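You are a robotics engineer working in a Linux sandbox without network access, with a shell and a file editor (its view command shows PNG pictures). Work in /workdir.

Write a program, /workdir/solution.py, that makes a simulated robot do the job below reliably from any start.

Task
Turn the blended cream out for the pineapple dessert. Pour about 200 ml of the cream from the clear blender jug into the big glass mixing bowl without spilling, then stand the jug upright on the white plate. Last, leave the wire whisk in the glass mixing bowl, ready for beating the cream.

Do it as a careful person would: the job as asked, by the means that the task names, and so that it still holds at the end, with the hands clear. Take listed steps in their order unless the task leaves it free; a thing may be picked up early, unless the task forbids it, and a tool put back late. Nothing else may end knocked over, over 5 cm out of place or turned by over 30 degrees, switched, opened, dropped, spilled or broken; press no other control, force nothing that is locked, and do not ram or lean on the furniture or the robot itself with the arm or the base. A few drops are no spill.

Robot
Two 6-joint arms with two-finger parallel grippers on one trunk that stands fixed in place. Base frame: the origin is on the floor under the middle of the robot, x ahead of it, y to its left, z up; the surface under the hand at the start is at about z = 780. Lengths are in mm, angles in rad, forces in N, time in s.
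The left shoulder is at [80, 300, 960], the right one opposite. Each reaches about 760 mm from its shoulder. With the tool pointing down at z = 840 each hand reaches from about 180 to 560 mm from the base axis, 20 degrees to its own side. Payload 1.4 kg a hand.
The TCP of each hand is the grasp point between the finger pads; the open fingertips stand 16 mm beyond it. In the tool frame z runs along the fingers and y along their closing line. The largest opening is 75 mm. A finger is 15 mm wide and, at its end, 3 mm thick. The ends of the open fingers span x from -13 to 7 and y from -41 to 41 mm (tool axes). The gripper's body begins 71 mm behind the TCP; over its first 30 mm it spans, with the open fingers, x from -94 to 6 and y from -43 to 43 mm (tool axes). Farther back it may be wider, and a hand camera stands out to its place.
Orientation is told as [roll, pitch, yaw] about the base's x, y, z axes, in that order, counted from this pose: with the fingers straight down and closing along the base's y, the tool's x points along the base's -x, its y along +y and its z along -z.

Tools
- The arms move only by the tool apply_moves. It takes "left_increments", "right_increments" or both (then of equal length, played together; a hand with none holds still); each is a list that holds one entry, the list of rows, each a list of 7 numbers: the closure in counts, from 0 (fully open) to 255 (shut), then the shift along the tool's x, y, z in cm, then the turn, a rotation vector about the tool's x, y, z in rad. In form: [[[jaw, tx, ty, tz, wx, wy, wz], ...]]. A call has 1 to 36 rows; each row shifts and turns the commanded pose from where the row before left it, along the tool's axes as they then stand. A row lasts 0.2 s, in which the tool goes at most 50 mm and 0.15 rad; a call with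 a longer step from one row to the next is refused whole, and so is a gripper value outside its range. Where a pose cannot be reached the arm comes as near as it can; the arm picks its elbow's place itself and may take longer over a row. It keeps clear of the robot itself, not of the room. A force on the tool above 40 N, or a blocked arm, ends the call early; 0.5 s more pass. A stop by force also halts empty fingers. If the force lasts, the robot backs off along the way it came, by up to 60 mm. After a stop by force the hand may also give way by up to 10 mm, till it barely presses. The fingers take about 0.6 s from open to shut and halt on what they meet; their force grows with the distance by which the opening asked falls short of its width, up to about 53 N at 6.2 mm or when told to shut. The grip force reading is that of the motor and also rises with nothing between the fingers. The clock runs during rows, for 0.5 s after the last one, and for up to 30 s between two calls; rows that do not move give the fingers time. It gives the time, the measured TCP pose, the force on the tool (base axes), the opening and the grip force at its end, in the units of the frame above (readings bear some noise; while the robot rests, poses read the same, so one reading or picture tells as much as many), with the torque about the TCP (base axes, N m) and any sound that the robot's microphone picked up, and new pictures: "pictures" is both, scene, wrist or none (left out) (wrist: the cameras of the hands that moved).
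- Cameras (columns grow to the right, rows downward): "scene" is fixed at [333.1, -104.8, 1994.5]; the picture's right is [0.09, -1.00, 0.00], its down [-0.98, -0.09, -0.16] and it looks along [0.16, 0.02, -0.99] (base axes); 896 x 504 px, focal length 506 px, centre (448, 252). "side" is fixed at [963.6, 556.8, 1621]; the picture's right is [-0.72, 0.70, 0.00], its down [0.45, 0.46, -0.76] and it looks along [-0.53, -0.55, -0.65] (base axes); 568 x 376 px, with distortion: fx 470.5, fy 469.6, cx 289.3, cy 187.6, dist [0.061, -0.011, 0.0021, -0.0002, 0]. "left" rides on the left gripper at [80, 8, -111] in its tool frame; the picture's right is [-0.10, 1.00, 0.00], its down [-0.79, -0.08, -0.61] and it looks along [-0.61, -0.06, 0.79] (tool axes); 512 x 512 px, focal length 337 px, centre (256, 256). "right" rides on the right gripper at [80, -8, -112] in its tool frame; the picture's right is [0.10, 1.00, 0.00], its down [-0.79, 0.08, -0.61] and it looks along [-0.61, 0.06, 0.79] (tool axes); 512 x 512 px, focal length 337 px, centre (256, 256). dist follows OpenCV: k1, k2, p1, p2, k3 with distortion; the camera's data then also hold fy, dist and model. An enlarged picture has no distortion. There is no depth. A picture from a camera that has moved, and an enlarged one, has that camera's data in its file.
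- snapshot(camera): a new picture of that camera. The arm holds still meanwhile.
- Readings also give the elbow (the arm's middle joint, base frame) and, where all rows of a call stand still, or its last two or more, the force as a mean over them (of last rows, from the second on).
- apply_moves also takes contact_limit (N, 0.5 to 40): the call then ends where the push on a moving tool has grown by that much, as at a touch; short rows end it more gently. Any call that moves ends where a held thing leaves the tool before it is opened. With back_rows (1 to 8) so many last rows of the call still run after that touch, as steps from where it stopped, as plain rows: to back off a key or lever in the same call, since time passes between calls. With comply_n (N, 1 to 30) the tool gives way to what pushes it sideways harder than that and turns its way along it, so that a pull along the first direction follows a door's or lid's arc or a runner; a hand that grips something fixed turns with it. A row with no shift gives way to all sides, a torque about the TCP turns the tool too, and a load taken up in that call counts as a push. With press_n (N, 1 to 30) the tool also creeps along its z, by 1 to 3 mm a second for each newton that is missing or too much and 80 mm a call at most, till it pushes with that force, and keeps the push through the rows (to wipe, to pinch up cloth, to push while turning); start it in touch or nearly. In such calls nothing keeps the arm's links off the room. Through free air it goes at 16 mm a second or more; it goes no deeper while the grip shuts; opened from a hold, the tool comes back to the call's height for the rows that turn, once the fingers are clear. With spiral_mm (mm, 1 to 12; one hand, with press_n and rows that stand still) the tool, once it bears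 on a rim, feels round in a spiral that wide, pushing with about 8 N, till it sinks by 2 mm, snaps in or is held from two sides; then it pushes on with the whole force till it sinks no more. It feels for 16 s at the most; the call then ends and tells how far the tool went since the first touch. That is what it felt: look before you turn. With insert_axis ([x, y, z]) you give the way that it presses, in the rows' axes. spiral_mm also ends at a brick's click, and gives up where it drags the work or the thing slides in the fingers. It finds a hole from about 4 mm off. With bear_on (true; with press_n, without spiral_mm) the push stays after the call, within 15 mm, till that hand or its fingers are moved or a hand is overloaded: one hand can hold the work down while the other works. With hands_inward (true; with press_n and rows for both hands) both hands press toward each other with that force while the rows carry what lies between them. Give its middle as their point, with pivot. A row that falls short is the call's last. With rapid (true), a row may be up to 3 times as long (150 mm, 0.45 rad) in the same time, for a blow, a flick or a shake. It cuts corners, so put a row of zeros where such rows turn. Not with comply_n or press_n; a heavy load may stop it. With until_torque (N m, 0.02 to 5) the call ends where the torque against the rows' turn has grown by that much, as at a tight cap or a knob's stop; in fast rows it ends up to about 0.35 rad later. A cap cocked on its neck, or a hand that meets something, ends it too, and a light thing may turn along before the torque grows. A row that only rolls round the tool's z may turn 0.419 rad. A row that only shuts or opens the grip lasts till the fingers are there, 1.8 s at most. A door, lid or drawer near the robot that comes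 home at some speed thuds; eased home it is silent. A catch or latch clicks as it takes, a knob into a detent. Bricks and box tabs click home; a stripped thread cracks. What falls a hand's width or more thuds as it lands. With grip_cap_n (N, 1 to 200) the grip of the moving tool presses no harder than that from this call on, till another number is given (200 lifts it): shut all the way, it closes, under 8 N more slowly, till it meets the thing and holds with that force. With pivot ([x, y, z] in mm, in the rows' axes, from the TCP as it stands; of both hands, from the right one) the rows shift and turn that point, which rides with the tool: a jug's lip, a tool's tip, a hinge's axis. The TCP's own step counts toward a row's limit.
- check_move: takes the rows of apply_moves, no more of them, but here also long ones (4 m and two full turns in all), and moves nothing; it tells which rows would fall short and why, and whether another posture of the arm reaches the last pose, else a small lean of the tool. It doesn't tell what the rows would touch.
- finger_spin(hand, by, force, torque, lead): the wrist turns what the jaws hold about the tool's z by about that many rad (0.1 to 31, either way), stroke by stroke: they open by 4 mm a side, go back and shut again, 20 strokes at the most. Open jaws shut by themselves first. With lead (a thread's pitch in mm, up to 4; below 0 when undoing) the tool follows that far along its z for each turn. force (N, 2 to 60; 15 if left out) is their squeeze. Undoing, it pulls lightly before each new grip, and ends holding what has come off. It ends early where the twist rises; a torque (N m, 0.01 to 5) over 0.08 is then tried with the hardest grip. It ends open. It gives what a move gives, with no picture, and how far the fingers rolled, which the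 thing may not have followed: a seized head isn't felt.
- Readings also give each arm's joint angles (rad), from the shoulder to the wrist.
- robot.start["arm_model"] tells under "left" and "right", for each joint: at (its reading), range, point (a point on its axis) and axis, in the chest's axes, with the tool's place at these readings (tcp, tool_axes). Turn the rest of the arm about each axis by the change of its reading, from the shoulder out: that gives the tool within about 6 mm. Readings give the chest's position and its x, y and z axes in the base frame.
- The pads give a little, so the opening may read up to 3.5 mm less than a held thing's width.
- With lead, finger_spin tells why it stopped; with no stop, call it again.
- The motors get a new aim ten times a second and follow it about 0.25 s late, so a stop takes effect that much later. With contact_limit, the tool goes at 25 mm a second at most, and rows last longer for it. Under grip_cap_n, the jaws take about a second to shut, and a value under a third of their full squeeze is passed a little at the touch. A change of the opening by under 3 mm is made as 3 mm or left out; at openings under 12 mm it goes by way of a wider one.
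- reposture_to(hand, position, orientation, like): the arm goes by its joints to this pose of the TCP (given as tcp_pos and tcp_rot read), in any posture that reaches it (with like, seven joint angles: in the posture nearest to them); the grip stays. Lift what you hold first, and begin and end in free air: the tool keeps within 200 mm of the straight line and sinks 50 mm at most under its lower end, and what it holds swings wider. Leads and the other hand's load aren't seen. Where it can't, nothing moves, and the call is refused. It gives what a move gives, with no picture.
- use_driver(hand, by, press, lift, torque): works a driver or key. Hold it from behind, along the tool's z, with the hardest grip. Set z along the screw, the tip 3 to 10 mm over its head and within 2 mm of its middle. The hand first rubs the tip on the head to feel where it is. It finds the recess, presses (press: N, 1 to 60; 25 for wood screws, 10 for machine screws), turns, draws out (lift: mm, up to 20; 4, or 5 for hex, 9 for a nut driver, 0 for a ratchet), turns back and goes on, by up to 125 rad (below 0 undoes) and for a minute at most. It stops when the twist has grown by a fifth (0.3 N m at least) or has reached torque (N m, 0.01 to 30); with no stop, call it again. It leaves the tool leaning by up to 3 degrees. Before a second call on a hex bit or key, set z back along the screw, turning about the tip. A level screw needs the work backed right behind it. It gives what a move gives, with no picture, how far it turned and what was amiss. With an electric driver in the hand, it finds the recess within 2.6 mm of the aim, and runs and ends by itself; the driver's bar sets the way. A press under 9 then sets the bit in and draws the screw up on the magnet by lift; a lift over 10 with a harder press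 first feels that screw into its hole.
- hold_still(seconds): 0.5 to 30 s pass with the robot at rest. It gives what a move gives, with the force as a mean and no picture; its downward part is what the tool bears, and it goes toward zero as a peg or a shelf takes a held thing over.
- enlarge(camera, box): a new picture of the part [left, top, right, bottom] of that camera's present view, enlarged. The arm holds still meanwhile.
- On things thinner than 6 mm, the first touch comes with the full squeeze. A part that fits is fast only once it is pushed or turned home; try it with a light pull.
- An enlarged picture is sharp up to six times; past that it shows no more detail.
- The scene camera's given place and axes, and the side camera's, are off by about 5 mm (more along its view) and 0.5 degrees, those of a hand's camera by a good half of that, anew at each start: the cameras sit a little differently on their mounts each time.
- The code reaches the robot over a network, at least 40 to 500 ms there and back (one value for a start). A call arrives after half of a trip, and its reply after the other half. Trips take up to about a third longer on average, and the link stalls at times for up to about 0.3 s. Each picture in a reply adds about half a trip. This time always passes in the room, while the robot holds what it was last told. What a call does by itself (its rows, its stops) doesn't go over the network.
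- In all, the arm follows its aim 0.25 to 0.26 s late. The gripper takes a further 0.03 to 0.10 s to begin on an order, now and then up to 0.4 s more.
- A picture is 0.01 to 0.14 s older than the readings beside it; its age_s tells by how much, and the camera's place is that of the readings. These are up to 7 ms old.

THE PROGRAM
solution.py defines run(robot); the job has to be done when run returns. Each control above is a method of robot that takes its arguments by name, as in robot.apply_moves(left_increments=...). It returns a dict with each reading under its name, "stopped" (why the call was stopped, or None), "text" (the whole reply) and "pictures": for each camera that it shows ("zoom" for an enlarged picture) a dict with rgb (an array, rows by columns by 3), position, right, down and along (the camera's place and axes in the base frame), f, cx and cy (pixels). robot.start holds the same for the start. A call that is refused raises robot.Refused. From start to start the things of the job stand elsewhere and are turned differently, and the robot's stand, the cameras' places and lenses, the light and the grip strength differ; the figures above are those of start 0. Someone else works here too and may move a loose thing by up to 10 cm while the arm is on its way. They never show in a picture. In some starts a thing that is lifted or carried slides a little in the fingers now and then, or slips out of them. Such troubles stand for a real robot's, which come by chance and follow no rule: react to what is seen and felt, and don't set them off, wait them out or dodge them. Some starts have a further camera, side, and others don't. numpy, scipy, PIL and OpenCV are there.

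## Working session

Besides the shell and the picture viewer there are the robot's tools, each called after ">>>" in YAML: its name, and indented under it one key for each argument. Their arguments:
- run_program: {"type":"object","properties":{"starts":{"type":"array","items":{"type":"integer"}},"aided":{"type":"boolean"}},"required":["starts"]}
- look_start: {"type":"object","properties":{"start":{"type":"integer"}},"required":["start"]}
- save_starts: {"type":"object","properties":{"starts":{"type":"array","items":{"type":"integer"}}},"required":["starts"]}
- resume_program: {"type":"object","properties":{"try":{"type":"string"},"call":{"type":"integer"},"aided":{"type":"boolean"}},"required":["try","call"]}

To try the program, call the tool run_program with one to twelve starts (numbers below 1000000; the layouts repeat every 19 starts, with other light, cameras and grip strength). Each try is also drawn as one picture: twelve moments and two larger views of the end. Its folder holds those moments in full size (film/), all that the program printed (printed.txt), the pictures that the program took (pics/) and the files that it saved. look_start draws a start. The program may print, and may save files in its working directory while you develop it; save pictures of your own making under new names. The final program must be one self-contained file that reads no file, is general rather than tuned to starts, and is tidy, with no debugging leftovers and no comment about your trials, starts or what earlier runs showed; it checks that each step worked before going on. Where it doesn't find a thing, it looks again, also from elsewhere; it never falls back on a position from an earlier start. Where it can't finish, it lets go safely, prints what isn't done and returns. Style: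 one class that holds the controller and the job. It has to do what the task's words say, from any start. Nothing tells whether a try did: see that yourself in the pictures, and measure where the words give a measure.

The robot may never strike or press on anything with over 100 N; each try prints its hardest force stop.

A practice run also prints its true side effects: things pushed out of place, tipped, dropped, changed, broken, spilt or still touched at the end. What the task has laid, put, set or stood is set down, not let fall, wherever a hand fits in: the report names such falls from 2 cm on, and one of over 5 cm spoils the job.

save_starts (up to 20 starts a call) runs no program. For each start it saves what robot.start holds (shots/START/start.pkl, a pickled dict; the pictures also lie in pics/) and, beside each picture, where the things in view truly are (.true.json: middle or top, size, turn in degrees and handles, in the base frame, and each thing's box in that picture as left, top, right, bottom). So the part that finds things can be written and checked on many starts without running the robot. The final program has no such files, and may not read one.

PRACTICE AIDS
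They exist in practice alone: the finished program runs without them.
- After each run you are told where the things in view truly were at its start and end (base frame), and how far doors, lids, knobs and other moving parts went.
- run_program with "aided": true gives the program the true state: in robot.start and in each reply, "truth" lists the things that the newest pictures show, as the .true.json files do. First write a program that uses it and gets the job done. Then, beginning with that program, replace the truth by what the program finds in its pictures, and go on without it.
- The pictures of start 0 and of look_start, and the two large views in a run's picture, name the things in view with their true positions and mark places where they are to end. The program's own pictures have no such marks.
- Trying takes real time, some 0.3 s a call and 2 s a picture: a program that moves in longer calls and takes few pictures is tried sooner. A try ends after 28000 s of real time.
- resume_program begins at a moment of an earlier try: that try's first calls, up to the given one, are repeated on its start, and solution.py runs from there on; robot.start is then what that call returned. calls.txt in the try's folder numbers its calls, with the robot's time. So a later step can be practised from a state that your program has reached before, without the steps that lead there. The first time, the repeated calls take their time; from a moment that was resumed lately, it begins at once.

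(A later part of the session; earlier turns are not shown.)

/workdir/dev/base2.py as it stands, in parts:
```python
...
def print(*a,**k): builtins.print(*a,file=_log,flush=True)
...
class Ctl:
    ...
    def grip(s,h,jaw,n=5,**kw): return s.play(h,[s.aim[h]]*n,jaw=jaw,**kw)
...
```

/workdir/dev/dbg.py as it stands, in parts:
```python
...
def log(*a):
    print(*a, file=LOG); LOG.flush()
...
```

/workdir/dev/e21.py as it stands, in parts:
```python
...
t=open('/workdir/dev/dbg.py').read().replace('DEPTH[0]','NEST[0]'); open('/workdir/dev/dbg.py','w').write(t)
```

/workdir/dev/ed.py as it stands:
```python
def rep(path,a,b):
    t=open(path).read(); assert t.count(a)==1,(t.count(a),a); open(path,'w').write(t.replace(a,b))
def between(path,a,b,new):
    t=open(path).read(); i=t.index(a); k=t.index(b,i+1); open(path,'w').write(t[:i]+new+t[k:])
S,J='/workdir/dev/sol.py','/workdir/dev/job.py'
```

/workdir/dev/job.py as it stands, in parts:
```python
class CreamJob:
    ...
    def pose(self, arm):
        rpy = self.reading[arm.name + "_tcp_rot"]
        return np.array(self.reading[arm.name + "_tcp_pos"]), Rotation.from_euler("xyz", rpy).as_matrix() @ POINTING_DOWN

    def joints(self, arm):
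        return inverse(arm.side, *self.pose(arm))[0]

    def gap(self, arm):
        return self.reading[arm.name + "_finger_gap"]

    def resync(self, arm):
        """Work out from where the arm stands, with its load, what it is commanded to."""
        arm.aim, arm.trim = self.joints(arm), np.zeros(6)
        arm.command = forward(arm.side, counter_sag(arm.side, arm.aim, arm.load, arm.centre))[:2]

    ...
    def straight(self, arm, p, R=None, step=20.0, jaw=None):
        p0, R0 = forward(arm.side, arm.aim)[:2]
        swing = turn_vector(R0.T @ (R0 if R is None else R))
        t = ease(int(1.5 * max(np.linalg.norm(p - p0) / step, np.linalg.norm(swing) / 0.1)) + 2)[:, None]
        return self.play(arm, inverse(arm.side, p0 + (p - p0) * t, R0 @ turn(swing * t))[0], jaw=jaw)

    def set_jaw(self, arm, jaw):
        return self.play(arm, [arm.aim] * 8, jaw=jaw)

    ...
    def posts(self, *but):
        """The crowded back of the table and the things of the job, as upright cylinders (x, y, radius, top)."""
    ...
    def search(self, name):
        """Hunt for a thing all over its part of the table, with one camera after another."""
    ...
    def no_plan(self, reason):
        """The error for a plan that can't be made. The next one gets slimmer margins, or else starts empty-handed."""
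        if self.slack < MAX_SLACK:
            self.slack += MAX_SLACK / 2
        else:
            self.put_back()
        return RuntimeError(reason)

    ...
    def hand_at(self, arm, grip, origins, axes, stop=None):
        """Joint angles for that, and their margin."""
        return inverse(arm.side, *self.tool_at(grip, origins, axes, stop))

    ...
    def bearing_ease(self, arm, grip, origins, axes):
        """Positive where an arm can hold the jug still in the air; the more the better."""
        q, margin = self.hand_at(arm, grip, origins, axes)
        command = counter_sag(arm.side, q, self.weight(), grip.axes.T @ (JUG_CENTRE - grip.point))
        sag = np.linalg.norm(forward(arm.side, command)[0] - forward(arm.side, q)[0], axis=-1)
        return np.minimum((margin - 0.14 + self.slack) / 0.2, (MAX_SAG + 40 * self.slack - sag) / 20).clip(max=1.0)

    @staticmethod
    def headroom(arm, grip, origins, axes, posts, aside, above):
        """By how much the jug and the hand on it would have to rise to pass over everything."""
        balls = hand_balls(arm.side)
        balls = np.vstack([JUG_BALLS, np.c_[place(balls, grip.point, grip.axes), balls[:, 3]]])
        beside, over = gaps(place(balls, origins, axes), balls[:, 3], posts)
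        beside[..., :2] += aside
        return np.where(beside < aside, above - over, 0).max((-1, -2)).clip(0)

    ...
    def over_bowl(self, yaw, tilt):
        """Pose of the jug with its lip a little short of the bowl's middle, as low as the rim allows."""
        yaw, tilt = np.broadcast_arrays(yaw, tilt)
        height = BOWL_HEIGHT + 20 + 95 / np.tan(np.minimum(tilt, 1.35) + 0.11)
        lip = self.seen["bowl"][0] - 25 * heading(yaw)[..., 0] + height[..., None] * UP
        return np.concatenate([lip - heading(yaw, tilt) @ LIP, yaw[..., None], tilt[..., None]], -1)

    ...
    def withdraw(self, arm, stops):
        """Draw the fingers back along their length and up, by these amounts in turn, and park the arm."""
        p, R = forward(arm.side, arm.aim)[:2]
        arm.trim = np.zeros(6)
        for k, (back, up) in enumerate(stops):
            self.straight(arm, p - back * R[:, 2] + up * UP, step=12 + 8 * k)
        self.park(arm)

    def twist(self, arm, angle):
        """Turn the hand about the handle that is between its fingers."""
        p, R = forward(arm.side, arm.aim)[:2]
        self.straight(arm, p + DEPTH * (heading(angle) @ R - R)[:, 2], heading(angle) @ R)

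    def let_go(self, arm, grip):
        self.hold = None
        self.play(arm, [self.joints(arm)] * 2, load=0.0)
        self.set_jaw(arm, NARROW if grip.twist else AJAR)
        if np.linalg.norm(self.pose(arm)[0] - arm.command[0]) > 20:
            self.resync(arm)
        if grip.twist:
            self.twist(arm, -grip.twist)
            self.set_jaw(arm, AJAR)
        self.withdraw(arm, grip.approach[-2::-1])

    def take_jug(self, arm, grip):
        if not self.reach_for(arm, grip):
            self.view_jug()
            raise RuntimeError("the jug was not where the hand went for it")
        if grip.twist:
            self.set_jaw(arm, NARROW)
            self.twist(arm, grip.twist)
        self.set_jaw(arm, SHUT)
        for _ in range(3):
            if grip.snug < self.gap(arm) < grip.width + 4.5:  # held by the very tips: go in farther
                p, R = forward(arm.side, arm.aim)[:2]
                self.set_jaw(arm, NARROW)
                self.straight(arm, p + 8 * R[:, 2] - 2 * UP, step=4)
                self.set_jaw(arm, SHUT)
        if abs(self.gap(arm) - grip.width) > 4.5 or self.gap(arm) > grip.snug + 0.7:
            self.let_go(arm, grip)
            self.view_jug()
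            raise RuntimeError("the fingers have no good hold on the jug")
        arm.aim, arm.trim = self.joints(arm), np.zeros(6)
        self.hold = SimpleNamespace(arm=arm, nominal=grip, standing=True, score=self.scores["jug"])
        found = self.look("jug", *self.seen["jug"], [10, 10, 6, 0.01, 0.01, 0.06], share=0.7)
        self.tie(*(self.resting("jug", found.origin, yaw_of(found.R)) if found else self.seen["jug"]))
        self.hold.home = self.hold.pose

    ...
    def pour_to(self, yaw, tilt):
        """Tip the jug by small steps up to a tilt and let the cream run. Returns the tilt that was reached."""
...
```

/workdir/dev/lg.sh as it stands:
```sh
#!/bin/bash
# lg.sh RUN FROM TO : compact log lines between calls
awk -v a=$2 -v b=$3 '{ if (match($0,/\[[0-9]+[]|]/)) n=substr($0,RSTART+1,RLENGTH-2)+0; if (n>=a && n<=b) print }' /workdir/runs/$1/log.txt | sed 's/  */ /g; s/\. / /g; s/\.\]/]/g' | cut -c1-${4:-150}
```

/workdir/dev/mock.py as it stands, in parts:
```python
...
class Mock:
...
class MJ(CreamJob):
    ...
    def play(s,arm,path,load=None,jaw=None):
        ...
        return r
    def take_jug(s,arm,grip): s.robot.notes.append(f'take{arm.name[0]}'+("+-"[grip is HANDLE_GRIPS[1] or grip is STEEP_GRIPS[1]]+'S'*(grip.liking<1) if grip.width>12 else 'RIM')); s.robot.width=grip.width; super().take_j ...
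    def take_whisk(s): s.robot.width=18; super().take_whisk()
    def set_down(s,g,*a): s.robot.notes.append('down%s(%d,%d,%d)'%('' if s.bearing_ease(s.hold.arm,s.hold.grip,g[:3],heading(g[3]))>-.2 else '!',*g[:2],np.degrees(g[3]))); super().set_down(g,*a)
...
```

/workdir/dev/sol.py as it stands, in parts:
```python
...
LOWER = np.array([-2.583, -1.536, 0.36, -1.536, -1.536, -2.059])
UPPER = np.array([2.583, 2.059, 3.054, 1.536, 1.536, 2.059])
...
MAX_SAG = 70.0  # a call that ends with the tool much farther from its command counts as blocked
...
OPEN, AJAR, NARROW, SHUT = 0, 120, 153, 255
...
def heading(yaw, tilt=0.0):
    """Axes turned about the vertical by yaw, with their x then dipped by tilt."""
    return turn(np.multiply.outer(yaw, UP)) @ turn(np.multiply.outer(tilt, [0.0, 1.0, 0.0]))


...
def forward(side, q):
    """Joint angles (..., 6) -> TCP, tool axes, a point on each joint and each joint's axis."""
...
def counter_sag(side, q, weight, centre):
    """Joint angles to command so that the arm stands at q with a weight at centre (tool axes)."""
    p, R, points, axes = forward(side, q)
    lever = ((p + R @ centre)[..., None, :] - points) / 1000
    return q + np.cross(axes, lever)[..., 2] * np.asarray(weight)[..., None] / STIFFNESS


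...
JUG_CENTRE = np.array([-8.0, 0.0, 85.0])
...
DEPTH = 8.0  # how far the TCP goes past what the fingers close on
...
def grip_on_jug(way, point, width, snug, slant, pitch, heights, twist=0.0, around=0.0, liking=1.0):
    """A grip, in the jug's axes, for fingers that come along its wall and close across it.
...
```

>>> run_program:
  starts: [2017,58,1005,46,3002,3016]

```text
start 2017: the program ran to its end; ended at 590 s after 305 calls; force stops 0; side effects: none; picture: runs/061_start2017/film.png
truly, at the start (base frame, mm): blender jug middle [618.0, -21.0, 891.0], turned -1.0 degrees; glass mixing bowl middle [627.0, -265.0, 830.0], turned -2.0 degrees; side plate middle [533.0, 309.0, 790.0], turned -178.0 degrees; whisk middle [441.0, -139.0, 807.0], turned -98.0 degrees; blender lid middle [765.0, 450.0, 792.0], turned -70.0 degrees; drinking glass middle [808.0, -240.0, 826.0], turned -90.0 degrees; teaspoon middle [792.0, 174.0, 834.0], turned -75.0 degrees; small black cup middle [798.0, 145.0, 808.0], turned -90.0 degrees
truly, at the end (base frame, mm): blender jug middle [547.0, 288.0, 897.0], turned 115.0 degrees; glass mixing bowl middle [627.0, -265.0, 830.0], turned -3.0 degrees; side plate middle [533.0, 309.0, 790.0], turned -178.0 degrees; whisk middle [655.0, -216.0, 867.0], turned -107.0 degrees
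truly, parts that move: blender speed dial turns from 0 (shut) to 135 (open) degrees: 0 at the start, 0 to 0 on the way, 0 at the end; pulse button slides from 0 (shut) to 3 (open) mm: -0 at the start, -0 to -0 on the way, -0 at the end
The cream is poured, the jug stands on the plate and the whisk lies in the bowl.
poured 207.0

start 58: the program ran to its end; ended at 729 s after 344 calls; force stops 0; side effects: none; picture: runs/061_start58/film.png
truly, at the start (base frame, mm): blender jug middle [624.0, -42.0, 891.0], turned -5.0 degrees; glass mixing bowl middle [563.0, -398.0, 830.0], turned -176.0 degrees; side plate middle [494.0, 236.0, 790.0], turned -89.0 degrees; whisk middle [446.0, -65.0, 807.0], turned 89.0 degrees; filler cap middle [765.0, 450.0, 801.0], turned -70.0 degrees; blender lid middle [765.0, 450.0, 792.0], turned -70.0 degrees; drinking glass middle [808.0, -240.0, 826.0], turned -90.0 degrees; teaspoon middle [792.0, 174.0, 834.0], turned -75.0 degrees; small black cup middle [798.0, 145.0, 808.0], turned -90.0 degrees
truly, at the end (base frame, mm): blender jug middle [496.0, 216.0, 897.0], turned 82.0 degrees; glass mixing bowl middle [563.0, -398.0, 830.0], turned -176.0 degrees; side plate middle [494.0, 236.0, 790.0], turned -89.0 degrees; whisk middle [555.0, -448.0, 869.0], turned 78.0 degrees
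truly, parts that move: blender speed dial turns from 0 (shut) to 135 (open) degrees: 0 at the start, 0 to 0 on the way, 0 at the end; pulse button slides from 0 (shut) to 3 (open) mm: -0 at the start, -0 to -0 on the way, -0 at the end; jug safety pin slides from 0 (shut) to 5 (open) mm: -0 at the start, -0 to -0 on the way, -0 at the end
The cream is poured, the jug stands on the plate and the whisk lies in the bowl.
poured 209.0

start 1005: the program ran to its end; ended at 626 s after 281 calls; force stops 0; side effects: none; picture: runs/061_start1005/film.png
truly, at the start (base frame, mm): blender jug middle [659.0, 84.0, 891.0], turned -88.0 degrees; glass mixing bowl middle [592.0, -338.0, 830.0], turned -141.0 degrees; side plate middle [482.0, 307.0, 790.0], turned -3.0 degrees; whisk middle [429.0, 12.0, 807.0], turned 93.0 degrees; teaspoon middle [792.0, 224.0, 834.0], turned -75.0 degrees; small black cup middle [798.0, 195.0, 808.0], turned -90.0 degrees; filler cap middle [765.0, 500.0, 801.0], turned -70.0 degrees; blender lid middle [765.0, 500.0, 792.0], turned -70.0 degrees; drinking glass middle [808.0, -190.0, 826.0], turned -90.0 degrees
truly, at the end (base frame, mm): blender jug middle [496.0, 325.0, 897.0], turned -119.0 degrees; glass mixing bowl middle [592.0, -338.0, 830.0], turned -141.0 degrees; side plate middle [482.0, 307.0, 790.0], turned -3.0 degrees; whisk middle [571.0, -291.0, 868.0], turned -67.0 degrees
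truly, parts that move: blender speed dial turns from 0 (shut) to 135 (open) degrees: 0 at the start, 0 to 0 on the way, 0 at the end; pulse button slides from 0 (shut) to 3 (open) mm: -0 at the start, -0 to -0 on the way, -0 at the end; jug safety pin slides from 0 (shut) to 5 (open) mm: -0 at the start, -0 to -0 on the way, -0 at the end
The cream is poured, the jug stands on the plate and the whisk lies in the bowl.
poured 193.0

start 46: the program ran to its end; ended at 475 s after 247 calls; force stops 0; side effects: none; picture: runs/061_start46/film.png
truly, at the start (base frame, mm): blender jug middle [671.0, 76.0, 891.0], turned -19.0 degrees; glass mixing bowl middle [620.0, -170.0, 830.0], turned -90.0 degrees; side plate middle [502.0, 357.0, 790.0], turned 161.0 degrees; whisk middle [447.0, 8.0, 807.0], turned 83.0 degrees; teaspoon middle [792.0, 274.0, 834.0], turned -75.0 degrees; small black cup middle [798.0, 245.0, 808.0], turned -90.0 degrees; drinking glass middle [808.0, -140.0, 826.0], turned -90.0 degrees; filler cap middle [765.0, 550.0, 801.0], turned -70.0 degrees
truly, at the end (base frame, mm): blender jug middle [513.0, 377.0, 897.0], turned -115.0 degrees; glass mixing bowl middle [620.0, -170.0, 830.0], turned -90.0 degrees; side plate middle [502.0, 357.0, 790.0], turned 161.0 degrees; whisk middle [576.0, -199.0, 868.0], turned 24.0 degrees
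truly, parts that move: blender speed dial turns from 0 (shut) to 135 (open) degrees: 0 at the start, 0 to 0 on the way, 0 at the end; pulse button slides from 0 (shut) to 3 (open) mm: -0 at the start, -0 to -0 on the way, -0 at the end; jug safety pin slides from 0 (shut) to 5 (open) mm: -0 at the start, -0 to -0 on the way, -0 at the end
The cream is poured, the jug stands on the plate and the whisk lies in the bowl.
poured 190.0

start 3002: the program ran to its end; ended at 423 s after 218 calls; force stops 0; side effects: none; picture: runs/061_start3002/film.png
truly, at the start (base frame, mm): blender jug middle [615.0, -49.0, 891.0], turned -38.0 degrees; glass mixing bowl middle [581.0, -351.0, 830.0], turned 175.0 degrees; side plate middle [468.0, 302.0, 790.0], turned 151.0 degrees; whisk middle [372.0, -78.0, 807.0], turned -91.0 degrees; filler cap middle [715.0, 450.0, 801.0], turned -70.0 degrees; blender lid middle [715.0, 450.0, 792.0], turned -70.0 degrees; drinking glass middle [758.0, -240.0, 826.0], turned -90.0 degrees; teaspoon middle [742.0, 174.0, 834.0], turned -75.0 degrees; small black cup middle [748.0, 145.0, 808.0], turned -90.0 degrees; blender speed dial middle [757.0, -41.0, 857.0], turned to 0.0 degrees (shut 0.0, open 135.0); pulse button middle [763.0, -46.0, 818.0], slid to -0.0 (shut 0.0, open 3.0)
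truly, at the end (base frame, mm): blender jug middle [477.0, 323.0, 897.0], turned -107.0 degrees; glass mixing bowl middle [581.0, -351.0, 830.0], turned 175.0 degrees; side plate middle [468.0, 302.0, 790.0], turned 151.0 degrees; whisk middle [585.0, -402.0, 869.0], turned 98.0 degrees
truly, parts that move: blender speed dial turns from 0 (shut) to 135 (open) degrees: 0 at the start, 0 to 0 on the way, 0 at the end; pulse button slides from 0 (shut) to 3 (open) mm: -0 at the start, -0 to -0 on the way, -0 at the end; jug safety pin slides from 0 (shut) to 5 (open) mm: -0 at the start, -0 to -0 on the way, -0 at the end
The cream is poured, the jug stands on the plate and the whisk lies in the bowl.
poured 203.0

start 3016: the program ran to its end; ended at 413 s after 208 calls; force stops 0; side effects: none; picture: runs/061_start3016/film.png
truly, at the start (base frame, mm): blender jug middle [751.0, 30.0, 891.0], turned 95.0 degrees; glass mixing bowl middle [670.0, -220.0, 830.0], turned -90.0 degrees; side plate middle [556.0, 293.0, 790.0], turned -174.0 degrees; whisk middle [488.0, -55.0, 807.0], turned 99.0 degrees
truly, at the end (base frame, mm): blender jug middle [561.0, 268.0, 897.0], turned 109.0 degrees; glass mixing bowl middle [670.0, -220.0, 830.0], turned -90.0 degrees; side plate middle [556.0, 293.0, 790.0], turned -174.0 degrees; whisk middle [643.0, -177.0, 869.0], turned -59.0 degrees
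truly, parts that move: blender speed dial turns from 0 (shut) to 135 (open) degrees: 0 at the start, 0 to 0 on the way, 0 at the end; pulse button slides from 0 (shut) to 3 (open) mm: -0 at the start, -0 to -0 on the way, -0 at the end; jug safety pin slides from 0 (shut) to 5 (open) mm: -0 at the start, -0 to -0 on the way, -0 at the end
The cream is poured, the jug stands on the plate and the whisk lies in the bowl.
poured 194.0
```

```bash
cd /workdir/dev; cat > sm.py <<'EOF'
import sys,re,glob
# compact story of each run: takes, set-downs, big deviations of the held jug, errors
for d in sorted(glob.glob(f'/workdir/runs/{sys.argv[1]}*')):
    out=[]; held=False; gap=None
    for l in open(d+'/log.txt'):
        m=re.search(r'\[(\d+)[]|]',l); n=m and m.group(1)
        if ' take_jug ' in l and '->' not in l: out.append(f'\n  T{n}:'+''.join(l.split()[2:]).replace('_GRIPS','').replace('HANDLE','H')); held=None
        elif re.search(r'\] carry ',l): held=True; out.append('C')
        elif re.search(r'\] let_go ',l): held=False; out.append(f'L{n}')
        elif re.search(r'\] pour_to ',l): out.append('P')
        elif '!!' in l or '~~' in l or 'Error' in l: out.append('<'+' '.join(l.split())[:70]+'>')
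        elif ' gap ' in l and held is not False:
            g=float(re.search(r'gap ([\d.]+)',l).group(1))
            if g<20 and (gap is None or abs(g-gap)>.45): out.append(f'g{g}'); gap=g
        elif 'fit jug' in l and held:
            s=float(re.search(r'\) (-?[\d.]+) d',l).group(1)); v=[float(x) for x in re.findall(r'-?[\d.]+',l.split(' d ')[1])]
            if max(map(abs,v[3:]))>float(sys.argv[2]) or max(map(abs,v[:3]))>25 or s<.25: out.append(f'[{n} s{s:.2f} d{v[0]:.0f},{v[1]:.0f},{v[2]:.0f} r{v[3]:.0f},{v[4]:.0f},{v[5]:.0f}]')
    print(d.split('/')[-1],' '.join(out))
EOF
python sm.py 061 4
```

```text
061_start1005 
  T40:leftH0 g16.2 g15.5 C g16.8 L63 
  T80:rightH0 g15.8 C g15.2 [104 s0.49 d2,29,-3 r0,0,11] L109 
  T123:rightH0 C P P C [189 s0.39 d-15,-5,2 r1,3,-5] L194 
  T210:leftH0 g16.2 g15.5 C L230 L258
061_start2017 
  T40:leftSTEEP1 g16.9 g16.1 g15.6 C L64 
  T78:rightH1 g16.1 g15.6 C [99 s0.37 d-18,-6,28 r-1,-0,6] P g15.1 P <!! RAISED there is no place to pass the jug on> C [157 s0.42 d-4,-3,21 r-0,-2,-5] L160 
  T176:leftH1 g14.6 C L197 <!! call 222 stopped: stopped in row 11 (right hand): the held thing le> L222 <!! RAISED the whisk has slipped out of the fingers> <!! call 250 stopped: stopped in row 10 (right hand): the held thing le> L250 <!! RAISED the whisk has slipped out of the fingers> L282
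061_start3002 
  T40:rightH0 g14.8 C P P P C L123 
  T139:leftH0 g16.4 g15.7 g14.9 C L167 L195
061_start3016 <!! RAISED no hand can get at the jug> 
  T44:rightH1 g15.6 C g14.7 P P C L108 
  T124:leftH1 g16.2 g15.6 C L155 L185
061_start46 
  T40:rightSTEEP0 g16.6 C [64 s0.21 d-20,25,-1 r3,-1,2] [65 s0.21 d-22,25,-3 r3,-0,-5] P [71 s0.22 d-5,2,3 r2,1,-0] [72 s0.22 d-5,2,2 r1,1,-12] [75 s0.23 d-7,2,-3 r1,1,-0] [80 s0.21 d-4,-1,-1 r-0,2,-1] [82 s0.21 d-4,-0,-2 r0,1,-1] [84 s0.21 d-3,-2,-1 r-1,2,-3] [86 s0.22 d-5,-2,2 r-1,2,-3] [88 s0.22 d-5,-2,-1 r-1,2,-2] [90 s0.23 d-3,-2,2 r-1,1,-3] [92 s0.22 d-7,-2,-1 r-1,1,-4] [96 s0.24 d3,6,3 r1,1,1] P [101 s0.21 d-9,-6,-6 r-1,0,2] [103 s0.23 d-2,-1,2 r-1,-0,-4] [108 s0.23 d0,-2,-1 r-1,-0,-3] [110 s0.23 d0,-1,1 r-1,-0,-2] [112 s0.22 d-1,-0,-0 r-0,0,-2] [116 s0.24 d11,2,1 r0,0,-8] C L118 
  T134:leftSTEEP0 C [158 s0.41 d12,3,11 r-5,-6,3] L166 <!! call 191 stopped: stopped in row 10 (right hand): the held thing le> L191 <!! RAISED the whisk has slipped out of the fingers> L224
061_start58 
  T40:rightRIM9 g7.6 C <!! call 52 stopped: stopped in row 9 (right hand): the held thing left> g0.0 L52 <!! RAISED the jug has slipped out of the fingers> 
  T64:leftSTEEP1 g15.2 C L82 
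  T96:rightH1 g16.8 L117 <!! RAISED the fingers have no good hold on the jug> 
  T143:rightH1 g16.0 g15.2 C [167 s0.44 d2,8,23 r4,-1,3] P [170 s0.41 d11,7,-8 r1,2,5] [172 s0.39 d14,10,-13 r2,4,6] [174 s0.40 d14,8,-11 r1,4,6] [178 s0.40 d11,3,-3 r1,3,4] P [208 s0.38 d3,-3,-5 r-1,5,4] [210 s0.38 d1,-1,-3 r-1,6,4] g14.4 [231 s0.45 d-6,8,2 r6,-0,-5] <!! RAISED there is no place to pass the jug on> <!! RAISED there is no place to pass the jug on> C [236 s0.07 d8,11,1 r1,-1,-5] [237 s0.20 d-20,4,11 r-3,4,-7] [238 s0.08 d-9,15,-6 r6,4,-12] [239 s0.23 d-19,2,19 r-4,3,-9] [240 s0.11 d31,30,14 r4,-7,0] [241 s0.23 d-43,37,26 r-6,4,2] [242 s0.08 d-26,16,-20 r1,4,-19] [243 s0.22 d59,35,13 r18,-18,7] [244 s0.16 d41,23,11 r16,-12,-23] [245 s0.15 d-55,32,-38 r-9,-0,-5] [246 s0.11 d-36,-40,69 r-14,1,-10] [247 s0.20 d4,10,16 r23,-11,9] [249 s0.09 d-9,14,-3 r4,-0,-0] [250 s0.21 d4,-20,6 r-5,-1,-3] [252 s0.07 d-10,6,16 r2,2,1] [253 s0.26 d50,1,54 r-2,-14,1] <!! RAISED the jug has shifted in the fingers> C [256 s0.39 d9,17,34 r3,-3,-2] L262 <!! call 287 stopped: stopped in row 7 (right hand): the held thing lef> L287 <!! RAISED the whisk has slipped out of the fingers> L321
```

```bash
cd /workdir/dev; ./lg.sh 061_start58 228 236 170; ./lg.sh 061_start58 247 264 170 | grep -v "fit jug.* 0\.[01]"; echo; ./lg.sh 061_start2017 148 160 170
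```

```text
 [228|480s] gauge 0.79 1.38
 [229] right at [ 433 -553 1084] err [ 49 -4 -57] [ 5.7 22.3 3.5] lag 43 gap 14.4 F [4.8, 0.7, -7.0]
 [231] fit jug scene (374 -576 905 y37.4 t56.8 s-0.9) 0.447 d [-6 8 2] [ 5.9 -0.5 -4.9]
 [231|488s] measure_cream ((374 -576 905 y37.4 t56.8 s-0.9) 0.447) None
 measure_cream -> (43.00, 0.40)
 gauge -> 43.00
CHECKPOINT pour_cream call 231
[231|488s] place_jug
 [232] fit plate side (492 232 781 y-1.6 t-0.1 s0.0) 0.749 d [-0 0 1] [ 0 -0.1 0.3]
 [232|488s] fetch_jug plate_goal
 [232|488s] no_plan there is no place to pass the jug on
 no_plan -> there is no place to pass the jug on
 !! RAISED there is no place to pass the jug on
[232|488s] place_jug
 [233] fit plate side (492 232 781 y-1.6 t-0.1 s0.0) 0.749 d [0 0 1] [ 0 -0.1 -0 ]
 [233|488s] fetch_jug plate_goal
 [233|488s] no_plan there is no place to pass the jug on
 no_plan -> there is no place to pass the jug on
 !! RAISED there is no place to pass the jug on
[233|488s] place_jug
 [234] fit plate side (492 232 781 y-1.5 t-0.1 s-0.0) 0.749 d [ 0 -0 1] [-0 -0.1 0.1]
 [234|488s] fetch_jug plate_goal
 [234|488s] no_plan there is no place to pass the jug on
 [234|488s] put_back
 [234|488s] set_down [601 29 810 y102.8 t0.0]
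 [234|488s] carry [601 29 810 y102.8 t0.0]
 [235] right at [ 594 -82 1023] err [-3 -1 8] [ 1.9 -0.8 -0 ] lag 64 gap 14.0 F [-5.0, -4.0, -4.2]
 [236] fit jug scene (588 35 811 y98.2 t-0.7 s1.2) 0.071 d [ 8 11 1] [ 1.2 -0.8 -4.7]
 [248] right at [ 603 -69 1006] err [-1 0 9] [ 1.8 -1 0.1] lag 65 gap 14.0 F [-6.1, -3.8, -5.7]
 [250] fit jug side (620 35 816 y92.5 t-1.0 s-4.7) 0.210 d [ 4 -20 6] [-4.8 -0.9 -3.1]
 [251] right at [598 -70 987] err [ 2 2 -6] [1.1 0.2 0.2] lag 77 gap 14.0 F [3.3, 2.9, -8.8]
 [253] fit jug side (597 79 864 y93.6 t-14.5 s-1.8) 0.255 d [50 1 54] [ -1.7 -14.5 1.3]
 !! RAISED the jug has shifted in the fingers
[253|538s] place_jug
 [254] fit plate side (492 232 781 y-1.2 t-0.1 s0.0) 0.748 d [-0 -0 1] [ 0 -0.1 0.3]
 [254|538s] fetch_jug plate_goal
 fetch_jug -> [492 232 817 y100.0 t0.0]
 [254|538s] set_down [492 232 817 y100.0 t0.0] plate
 [254|538s] carry [492 232 817 y100.0 t0.0]
 [255] right at [502 118 992] err [-2 3 13] [ 2.9 -0.2 0.8] lag 46 gap 14.0 F [-1.3, -2.7, -3.7]
 [256] fit jug scene (474 238 851 y98.2 t-3.0 s2.8) 0.389 d [ 9 17 34] [ 2.7 -3 -1.9]
 [257] right at [509 118 962] err [-6 3 10] [ 2.4 -0 0.7] lag 50 gap 14.0 F [-6.0, -9.5, -2.9]
 [258] fit jug scene (484 232 812 y97.3 t0.4 s0.9) 0.390 d [ 1 8 -5] [ 0.9 0.3 -0.9]
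 [259] right at [514 116 962] err [-7 2 6] [1.9 0.1 0.6] lag 55 gap 14.0 F [-3.4, -4.7, -4.5]
 [260] fit jug scene (491 230 812 y97.7 t0.4 s0.1) 0.393 d [-2 1 -5] [0.1 0.4 0.4]
 [261] fit plate scene (492 233 780 y-0.7 t0.2 s0.2) 0.641 d [0 1 0] [0.2 0.2 0.6]
 [262] right at [515 119 935] err [-6 5 7] [1.4 0.2 0.9] lag 11 gap 14.0 F [-1.0, -1.4, 2.8]
 [262|559s] let_go right HANDLE_GRIPS1
 [263] right at [514 120 935] err [-1 1 -0] [0.8 0.5 0 ] lag 2 gap 14.0 F [3.1, 6.4, -1.8]
 [264] right at [512 119 930] err [-3 -0 -5] [0.1 0.8 0.5] lag 6 gap 30.0 F [0.9, 2.2, -0.4]

 [148] right at [ 539 -379 1111] err [-1 -1 -3] [0.4 1.2 0.4] lag 37 gap 15.1 F [-3.8, -1.3, -4.1]
 [149] fit jug scene (481 -482 961 y55.4 t79.7 s-2.7) 0.366 d [-3 -3 0] [-0.9 -1.2 -2.5]
 pour_to -> 1.39
 [150|290s] gauge 0.96 1.39
 [151] right at [ 511 -425 1080] err [ 7 5 -11] [0 3 1.2] lag 41 gap 15.1 F [-0.4, -0.1, -5.2]
 [153] fit jug scene (483 -472 890 y54.2 t57.2 s-0.8) 0.392 d [13 2 2] [ 0.2 -0.1 -1.1]
 [153|299s] measure_cream ((483 -472 890 y54.2 t57.2 s-0.8) 0.392) None
 measure_cream -> (47.00, 0.34)
 gauge -> 47.00
CHECKPOINT pour_cream call 153
[153|299s] place_jug
 [154] fit plate side (529 302 779 y0.4 t-0.0 s0.1) 0.737 d [-0 -0 -1] [ 0.1 -0 0.3]
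 [154|299s] fetch_jug plate_goal
 [154|299s] no_plan there is no place to pass the jug on
 no_plan -> there is no place to pass the jug on
 !! RAISED there is no place to pass the jug on
[154|299s] place_jug
 [155] fit plate side (529 302 780 y0.7 t0.0 s0.1) 0.736 d [ 0 0 -0] [0.1 0 0.3]
 [155|299s] fetch_jug plate_goal
 [155|299s] set_down [550 75 810 y80.0 t0.0]
 [155|299s] carry [550 75 810 y80.0 t0.0]
 [156] right at [522 -39 992] err [-0 -1 11] [ 2 -2 0.1] lag 40 gap 15.1 F [2.1, 0.8, -5.4]
 [157] fit jug scene (552 71 831 y75.3 t-2.2 s-0.0) 0.418 d [-4 -3 21] [-0.1 -2.2 -4.7]
 [158] right at [520 -30 975] err [-1 -0 10] [ 2 -1.8 0.7] lag 40 gap 15.1 F [-1.2, -2.7, -4.1]
 [159] fit jug scene (548 77 810 y76.1 t0.1 s0.1) 0.446 d [2 2 0] [0.1 0.1 0.8]
 [160] right at [521 -30 944] err [-1 2 12] [ 2.1 -1.8 0.2] lag 13 gap 15.1 F [-1.7, -2.4, 3.1]
 [160|316s] let_go right HANDLE_GRIPS1
```

```bash
cd /workdir/dev; cat pv.py; python pv.py 061_start58 231 236 237 252 253 256
```

```text
import glob,os,sys
from PIL import Image, ImageDraw
def files(run):
    d=f'/workdir/runs/{run}'
    calls=[l.split() for l in open(d+'/calls.txt')]
    pc=[int(c[0]) for c in calls if len(c)>3 and c[3] in('enlarge','snapshot')]
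    fs=sorted(glob.glob(d+'/pics/*.png'),key=lambda f:int(os.path.basename(f).split('_')[0]))
    return dict(zip(pc[::-1],fs[::-1]))
if __name__=='__main__':
    m=files(sys.argv[1]); cs=[int(a) for a in sys.argv[2:]]
    ims=[Image.open(m[c]).convert('RGB') for c in cs]
    cols=2 if len(ims)<=4 else 3; w=1400//cols
    for i in ims: i.thumbnail((w,w))
    h=max(i.size[1] for i in ims); w=max(i.size[0] for i in ims)
    W=Image.new('RGB',(w*cols,h*((len(ims)+cols-1)//cols)))
    for k,i in enumerate(ims):
        ImageDraw.Draw(i).text((3,3),str(cs[k]),fill=(255,0,0)); W.paste(i,(w*(k%cols),h*(k//cols)))
    W.save('/tmp/a.png')
```

View /tmp/a.png

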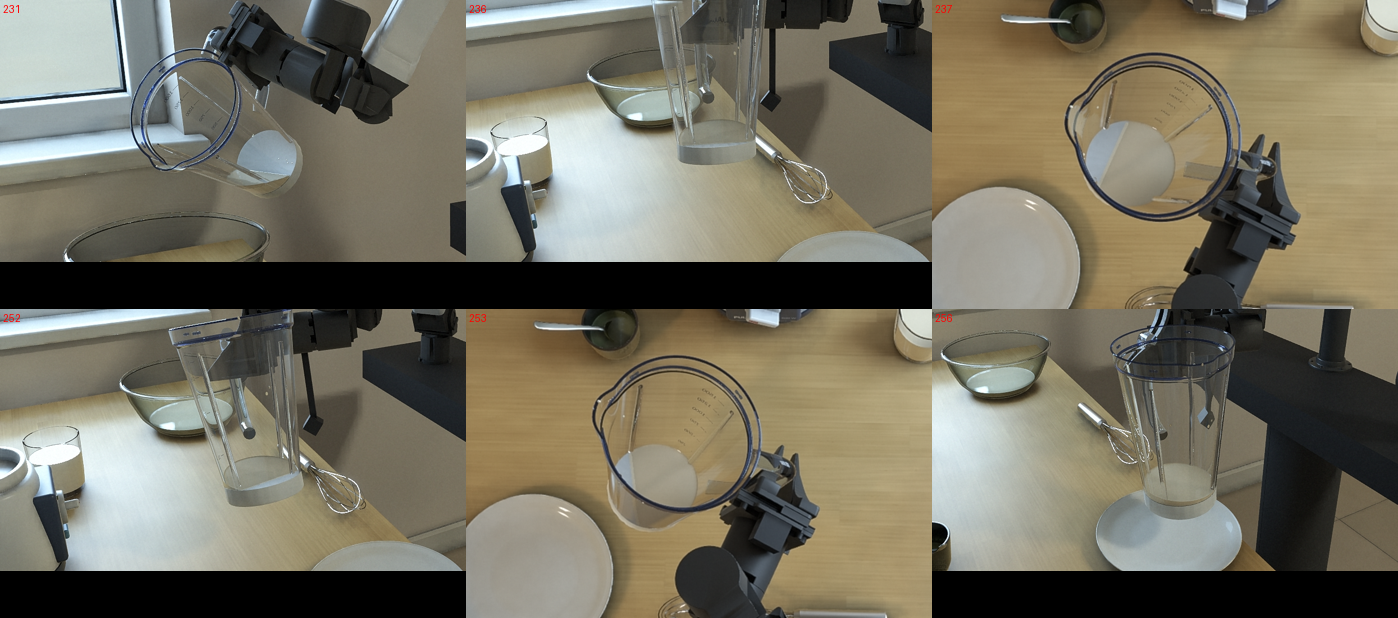

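```bash
cd /workdir/dev; ./lg.sh 061_start58 160 229 150 | grep "right at\|pour_to\|fetch_jug ->\|carry" | awk 'NR<12 || NR%4==0' | sed 's/ F .*//'; ./lg.sh 061_start58 96 143 150 | grep -v "fit jug\|scan\|left at" | sed 's/ F .*//' | head -40
```

```text
 [160] right at [646 -84 928] err [ 2 -2 15] [ 1.8 -2.6 -0.9] lag 12 gap 30.4
 [161] right at [646 -81 927] err [ 3 0 13] [ 1.9 -2.5 -0.1] lag 11 gap 16.0
 [162] right at [646 -83 926] err [ 3 -2 13] [ 1.8 -2.2 -0.6] lag 9 gap 30.0
 [163] right at [655 -82 927] err [ 3 -0 16] [ 2.1 -2.9 -0.6] lag 13 gap 30.0
 [164] right at [654 -80 925] err [ 3 1 14] [ 2.3 -2.4 -0.3] lag 12 gap 15.2
 fetch_jug -> [380 -581 899 y45.0 t57.3]
 [165|351s] carry [380 -581 899 y45.0 t57.3]
 [166] right at [ 454 -544 1084] err [7 3 9] [-0.2 -1.2 0.6] lag 51 gap 15.2
 [168|360s] pour_to 0.79 1.35
 [169] right at [ 454 -537 1064] err [13 3 -8] [1.2 3.7 1.2] lag 50 gap 15.2
 [171] right at [ 457 -534 1056] err [ 19 2 -35] [ 2.7 10.9 2.3] lag 59 gap 15.2
 [173] right at [ 457 -535 1056] err [ 21 3 -33] [ 2.4 10.7 2.4] lag 58 gap 15.2
 [184] right at [ 460 -537 1073] err [ 39 -3 -61] [ 5.3 19.4 3.3] lag 60 gap 15.2
 [192] right at [ 473 -523 1081] err [ 38 -3 -57] [ 4.6 19.4 2.7] lag 47 gap 15.2
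 [199] right at [ 435 -556 1079] err [ 34 -2 -44] [ 4.2 15.4 2.8] lag 45 gap 15.2
 [209] right at [ 478 -519 1070] err [ 52 -3 -70] [ 4.7 25 3.6] lag 44 gap 15.2
 [220] right at [ 481 -518 1082] err [ 61 -5 -75] [ 5.4 27.5 3.3] lag 44 gap 15.2
 pour_to -> 1.38
 [96] fit whisk side (446 -49 800 y89.7 t-4.3 s0.2) 0.531 d [11 -0 -1] [ 0.1 -0.1 -0.5]
 [96|192s] take_jug right HANDLE_GRIPS1
 [96|192s] reach_for right HANDLE_GRIPS1
 [99] right at [513 -93 987] err [0 2 2] [-0.1 1.1 1 ] lag 3 gap 40.0
 [100] fit near jug right (575 31 777 y95.8 t-0.1 s0.7) 0.370 d [ 8 -2 -3] [ 0.7 -0.1 -0.2]
 [100] fit near jug right (575 31 777 y95.9 t-0.0 s0.6) 0.371 d [-0 -0 -0] [-0.1 0 0.1]
 [101] right at [534 -82 949] err [-5 3 -5] [-0.5 1.5 0.9] lag 7 gap 40.0
 [102] fit near jug right (576 30 776 y95.6 t-0.6 s0.4) 0.320 d [-1 -1 -0] [-0.2 -0.6 -0.3]
 [103] right at [556 -85 932] err [-2 0 -2] [-0.1 0.5 0.3] lag 7 gap 40.0
 [104] right at [577 -83 919] err [-1 1 -1] [ 0.1 0.1 -0.2] lag 8 gap 40.0
 [105] right at [598 -84 920] err [ 2 -2 5] [ 0.8 -1 -0.7] lag 3 gap 40.0
 reach_for -> True
 [106] right at [598 -83 919] err [ 2 -1 4] [ 0.7 -0.8 -0.2] lag 4 gap 30.0
 [107] right at [599 -85 922] err [ 3 -2 7] [ 1.5 -1.4 -0.2] lag 4 gap 29.6
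 [108] right at [598 -83 920] err [2 1 5] [ 1.8 -1.3 -0.1] lag 5 gap 16.8
 [109] right at [599 -84 921] err [ 3 -0 6] [ 1.8 -1.5 -0.5] lag 4 gap 29.6
 [110] right at [605 -86 921] err [ 1 -1 9] [ 2 -1.8 -0.8] lag 6 gap 29.6
 [111] right at [605 -84 920] err [1 1 7] [ 1.9 -1.4 -0.3] lag 6 gap 16.8
 [112] right at [606 -85 920] err [ 2 -0 8] [ 1.8 -1.5 -0.3] lag 6 gap 29.6
 [113] right at [612 -86 921] err [ 1 1 11] [ 2.1 -2.1 -0.5] lag 9 gap 29.6
 [114] right at [612 -84 917] err [1 3 7] [ 2.1 -1.4 0 ] lag 8 gap 16.8
 [115] right at [612 -85 917] err [1 1 7] [ 2 -1.5 -0.3] lag 7 gap 29.6
 [116] right at [621 -86 918] err [ 1 2 11] [ 2.4 -2.1 -0.5] lag 9 gap 29.6
 [117] right at [621 -83 916] err [1 5 9] [ 2 -2 0.2] lag 10 gap 16.4
 [117|246s] let_go right HANDLE_GRIPS1
 [118] right at [621 -82 917] err [-0 1 1] [ 0 -0.1 0.1] lag 7 gap 16.4
 [119] right at [620 -83 917] err [-0 0 1] [ 0.2 -0.1 -0.1] lag 6 gap 30.4
 [120] right at [622 -81 906] err [ 1 0 -10] [ 0.2 0.5 -0.6] lag 15 gap 30.4
 [121] right at [622 -82 906] err [ 1 -1 -10] [ 0.3 0.5 -1 ] lag 15 gap 39.2
 [122] right at [601 -80 905] err [ -2 2 -14] [-0.3 2.2 0.3] lag 15 gap 39.2
 [123] right at [582 -81 921] err [ -1 4 -12] [-0.2 2 0.8] lag 13 gap 39.2
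 [124] right at [564 -83 944] err [ 1 4 -7] [0.1 1.2 1.1] lag 8 gap 39.2
 [125] right at [542 -86 971] err [ 1 3 -7] [0 1.3 1 ] lag 8 gap 39.2
 [127|268s] view_jug
 view_jug -> ((589 23 782 y101.0 t-0.0 s0.6) 0.441, (588 22 780 y99.8 t0.1 s0.2) 0.459, (610 11 806 y102.6 t3.4 s-1.2) 0.418, (577 45 774 y102.3 t-1.8
 !! RAISED the fingers have no good hold on the jug
[139|294s] pour_cream
 [139|294s] fetch_jug pouring_goal
 [141] fit bowl side (561 -401 780 y0.6 t0.4 s0.2) 0.379 d [ 0 -0 0] [0.2 0.4 0 ]
 [142] fit plate side (492 232 781 y-1.8 t-0.1 s-0.0) 0.745 d [0 0 1] [-0 -0.1 -0.5]
```

```bash
cd /workdir/dev; for r in 041 042 043 044; do python sm.py $r 90 2>/dev/null | grep -o "T[0-9]*:[a-z]*\(H\|STEEP\)[01]\( g[0-9.]*\)*" | sed 's/T[0-9]*:[a-zA-Z]*[01]//' | tr '\n' '|'; done; echo; for r in 061_start46 061_start2017 061_start1005 061_start3002 061_start3016; do ./lg.sh $r 40 170 150 | grep "right at" | awk '{s=$0; sub(/.*err \[[^]]*\] \[/,"",s); sub(/\].*/,"",s); split(s,a," "); m=sqrt(a[1]^2+a[2]^2+a[3]^2); if(m>M)M=m} END{print M}'; done
```

```text
 g16.5 g15.8 g14.9| g15.8 g14.9| g16.2 g15.5| g16.6| g15.2| g14.8| g16.4 g15.6|| g16.6| g15.7| g16.0 g15.5| g14.8|| g0.0| g16.8| g14.7|
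4.22966
7.65441
3.16544
3.55246
2.1095
```

```bash
cd /workdir/dev; cat > e22.py <<'EOF'
from ed import *
rep(J,'''        if grip.twist:
            self.set_jaw(arm, NARROW)
            self.twist(arm, grip.twist)
        self.set_jaw(arm, SHUT)
''','''        self.set_jaw(arm, SHUT)
''')
rep(J,'''        if abs(self.gap(arm) - grip.width) > 4.5 or self.gap(arm) > grip.snug + 0.7:
''','''        if grip.twist:
            self.twist(arm, grip.twist, SHUT)
        if abs(self.gap(arm) - grip.width) > 4.5 or self.gap(arm) > grip.snug + 1.0:
''')
between(J,'    def twist(','    def take_jug(','''    def twist(self, arm, angle, jaw):
        """Loosen the fingers, turn the hand about the handle that is between them, and set the jaw."""
        self.set_jaw(arm, NARROW)
        if np.linalg.norm(self.pose(arm)[0] - arm.command[0]) > 20:
            self.resync(arm)
        p, R = forward(arm.side, arm.aim)[:2]
        self.straight(arm, p + DEPTH * (heading(angle) @ R - R)[:, 2], heading(angle) @ R)
        self.set_jaw(arm, jaw)

    def let_go(self, arm, grip):
        self.hold = None
        self.play(arm, [self.joints(arm)] * 2, load=0.0)
        self.twist(arm, -grip.twist, AJAR)
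        self.withdraw(arm, grip.approach[-2::-1])

''')
rep(J,'''        return np.minimum((margin - 0.14 + self.slack) / 0.2, (MAX_SAG + 40 * self.slack - sag) / 20).clip(max=1.0)
''','''        margin = np.minimum(margin, np.minimum(command - LOWER, UPPER - command).min(-1) + 0.04)
        return np.minimum((margin - 0.14 + self.slack) / 0.2, (MAX_SAG + 40 * self.slack - sag) / 20).clip(max=1.0)
''')
rep('mock.py',"    def take_whisk(s):","    def no_plan(s,r): s.robot.notes.append('NP'); return super().no_plan(r)\n    def pour_to(s,y,t): s.robot.notes.append('P%.0f'%np.degrees(y)); return super().pour_to(y,t)\n    def take_whisk(s):")
EOF
python e22.py; cat > mk2.sh <<'EOF'
#!/bin/bash
(python mock.py 0 1 2 3 4 5 6 7 8 9 > /tmp/m1 2>&1 &  python mock.py 10 11 12 13 14 15 16 17 18 > /tmp/m2 2>&1; wait); cat /tmp/m1 /tmp/m2 | sed 's/ whisk.* V/ V/; s/ t[0-9]* n[0-9]*//; s/ c(.*cpu[0-9]*//; s/\(P-*[0-9]*\) \1/\1/' | cut -c1-200
EOF
chmod +x mk2.sh; ./mk2.sh
```

```text
0  NP taker+ P-65 down(468,302,14) V73 m0.09 sag68 
1  NP taker+S P-75 down(494,236,14) V73 m0.02 sag67 
2  takel- down!(650,25,90) taker- P60 down(570,210,85) V73 m0.09 sag67 
3  takelRIM down(575,50,-59) taker+ P-55 down(575,25,-80) takel+ down(533,309,-119) V73 m0.09 sag69 
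4  NP taker- P50 down(482,248,90) V73 m0.08 sag65 
5  NP taker+ P-55 down(550,75,-80) takel+ down(457,320,-105) V73 m0.09 sag67 
6  NP taker+S P-75 down(481,249,14) V73 m0.09 sag67 
7  takelRIM down(575,25,110) taker- P60 down(575,0,80) takel- down(629,239,40) V73 m0.09 sag68 
8  taker+S P-45 down!(575,175,-59) takel+ down(502,357,-105) V73 m0.09 sag63 
9  taker- P55 down(575,-75,80) takel- down(518,316,115) V73 m0.09 sag65 
10  takel+ P-90 down(459,363,-105) V73 m0.09 sag64 
11  takelRIM down(600,75,-119) takel+ P-85 down(494,347,-105) V73 m0.09 sag70 
12  taker+ P-60 down(600,-50,-100) takel+ down(588,282,-130) V73 m0.09 sag62 
13  taker-S P70 down(442,204,95) V73 m0.09 sag67 
14  NP NP taker- P55 down!(675,75,90) takel- down(556,293,45) V73 m0.07 sag53 
15  NP taker- P55 down(575,150,90) takel- down(461,344,119) V73 m0.07 sag70 
16  takel+ down(575,50,-70) taker+ P-45 down(575,25,-90) takel+ down(571,275,-130) V73 m0.09 sag69 
17  NP takel+ down(600,-50,-70) taker+ P-65 down(600,-100,-100) takel+ down(482,307,-119) V73 m0.09 sag72 
18  taker+S P-55 down(550,75,-80) takel+ down(485,338,-105) V73 m0.09 sag67 
```

```bash
cd /workdir/dev; cat > t35.py <<'EOF'
__name__='x'; exec(open('mock.py').read())
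for i in range(19):
    r=Mock(i); j=MJ(r); r.job=j; j.seen={n:r.world[n] for n in ('bowl','plate','whisk')}
    out=[]
    for tw in (0,.14,.21,.28):
        res=[]
        for arm in j.arms.values():
          for way in (1,-1):
            g=grip_on_jug(way,(-111,0,141),15.5,15.65,0.,.09,(197,57,31,14),tw)
            yaws=np.radians(np.arange(-180,180,5.)); ok=True; cm=9
            for tilt,V in ((1.45,60),(1.25,200),(1.0,280)):
                G=j.over_bowl(yaws,tilt); o,A=G[:,:3],heading(yaws,G[:,4])
                q,m=j.hand_at(arm,g,o,A); c=counter_sag(arm.side,q,5.8+.0098*V,g.axes.T@(JUG_CENTRE-g.point))
                sag=np.linalg.norm(forward(arm.side,c)[0]-forward(arm.side,q)[0],axis=-1)
                ok=ok&(m>.14)&(sag<70)&(j.headroom(arm,g,o,A,j.posts('jug'),5.,8.)==0)
                cm=np.minimum(cm,np.minimum(c-LOWER,UPPER-c).min(-1))
            if ok.any(): k=np.where(ok,cm,-9).argmax(); res.append('%s%s%.2f'%(arm.name[0],' +-'[way],cm[k]))
        out.append(' '.join(res).ljust(24))
    print('%2d'%i,'|'.join(out))
EOF
python t35.py
```

```text
 0 r+0.57 r-0.57           |r+0.40 r-0.39           |r+0.25 r-0.25           |r+0.10 r-0.11           
 1 r+0.57 r-0.57           |r+0.39 r-0.39           |r+0.24 r-0.24           |r+0.11 r-0.10           
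 2 r+0.57 r-0.57           |r+0.42 r-0.43           |r+0.29 r-0.29           |r+0.15 r-0.14           
 3 r+0.57 r-0.57           |r+0.43 r-0.44           |r+0.30 r-0.30           |r+0.16 r-0.15           
 4 r+0.57 r-0.57           |r+0.38 r-0.38           |r+0.22 r-0.23           |r+0.09 r-0.09           
 5 r+0.57 r-0.57           |r+0.39 r-0.39           |r+0.25 r-0.25           |r+0.11 r-0.11           
 6 r+0.57 r-0.57           |r+0.38 r-0.38           |r+0.21 r-0.21           |r+0.08 r-0.07           
 7 r+0.57 r-0.57           |r+0.44 r-0.44           |r+0.29 r-0.30           |r+0.18 r-0.18           
 8 r+0.57 r-0.57           |l+0.37 l-0.37 r+0.43 r-0.45|l+0.28 l-0.28 r+0.31 r-0.31|l+0.19 l-0.19 r+0.17 r-0.17
 9 r+0.57 r-0.57           |r+0.42 r-0.42           |r+0.27 r-0.28           |r+0.14 r-0.14           
10 l+0.49 l-0.50 r+0.57 r-0.57|l+0.39 l-0.39 r+0.40 r-0.40|l+0.30 l-0.31 r+0.25 r-0.25|l+0.22 l-0.23 r+0.10 r-0.11
11 r+0.57 r-0.57           |l+0.37 l-0.37 r+0.43 r-0.45|l+0.28 l-0.28 r+0.31 r-0.31|l+0.19 l-0.19 r+0.17 r-0.17
12 r+0.57 r-0.57           |r+0.45 r-0.43           |r+0.30 r-0.31           |r+0.16 r-0.18           
13 r+0.57 r-0.57           |r+0.40 r-0.40           |r+0.24 r-0.25           |r+0.12 r-0.10           
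14 r+0.57 r-0.57           |r+0.42 r-0.42           |r+0.35 r-0.35           |r+0.25 r-0.25           
15 r+0.57 r-0.57           |r+0.39 r-0.39           |r+0.23 r-0.23           |r+0.08 r-0.08           
16 r+0.57 r-0.57           |r+0.43 r-0.43           |r+0.29 r-0.30           |r+0.17 r-0.16           
17 r+0.57 r-0.57           |r+0.40 r-0.40           |r+0.26 r-0.26           |r+0.12 r-0.11           
18 r+0.57 r-0.57           |r+0.40 r-0.40           |r+0.25 r-0.24           |r+0.12 r-0.12           
```

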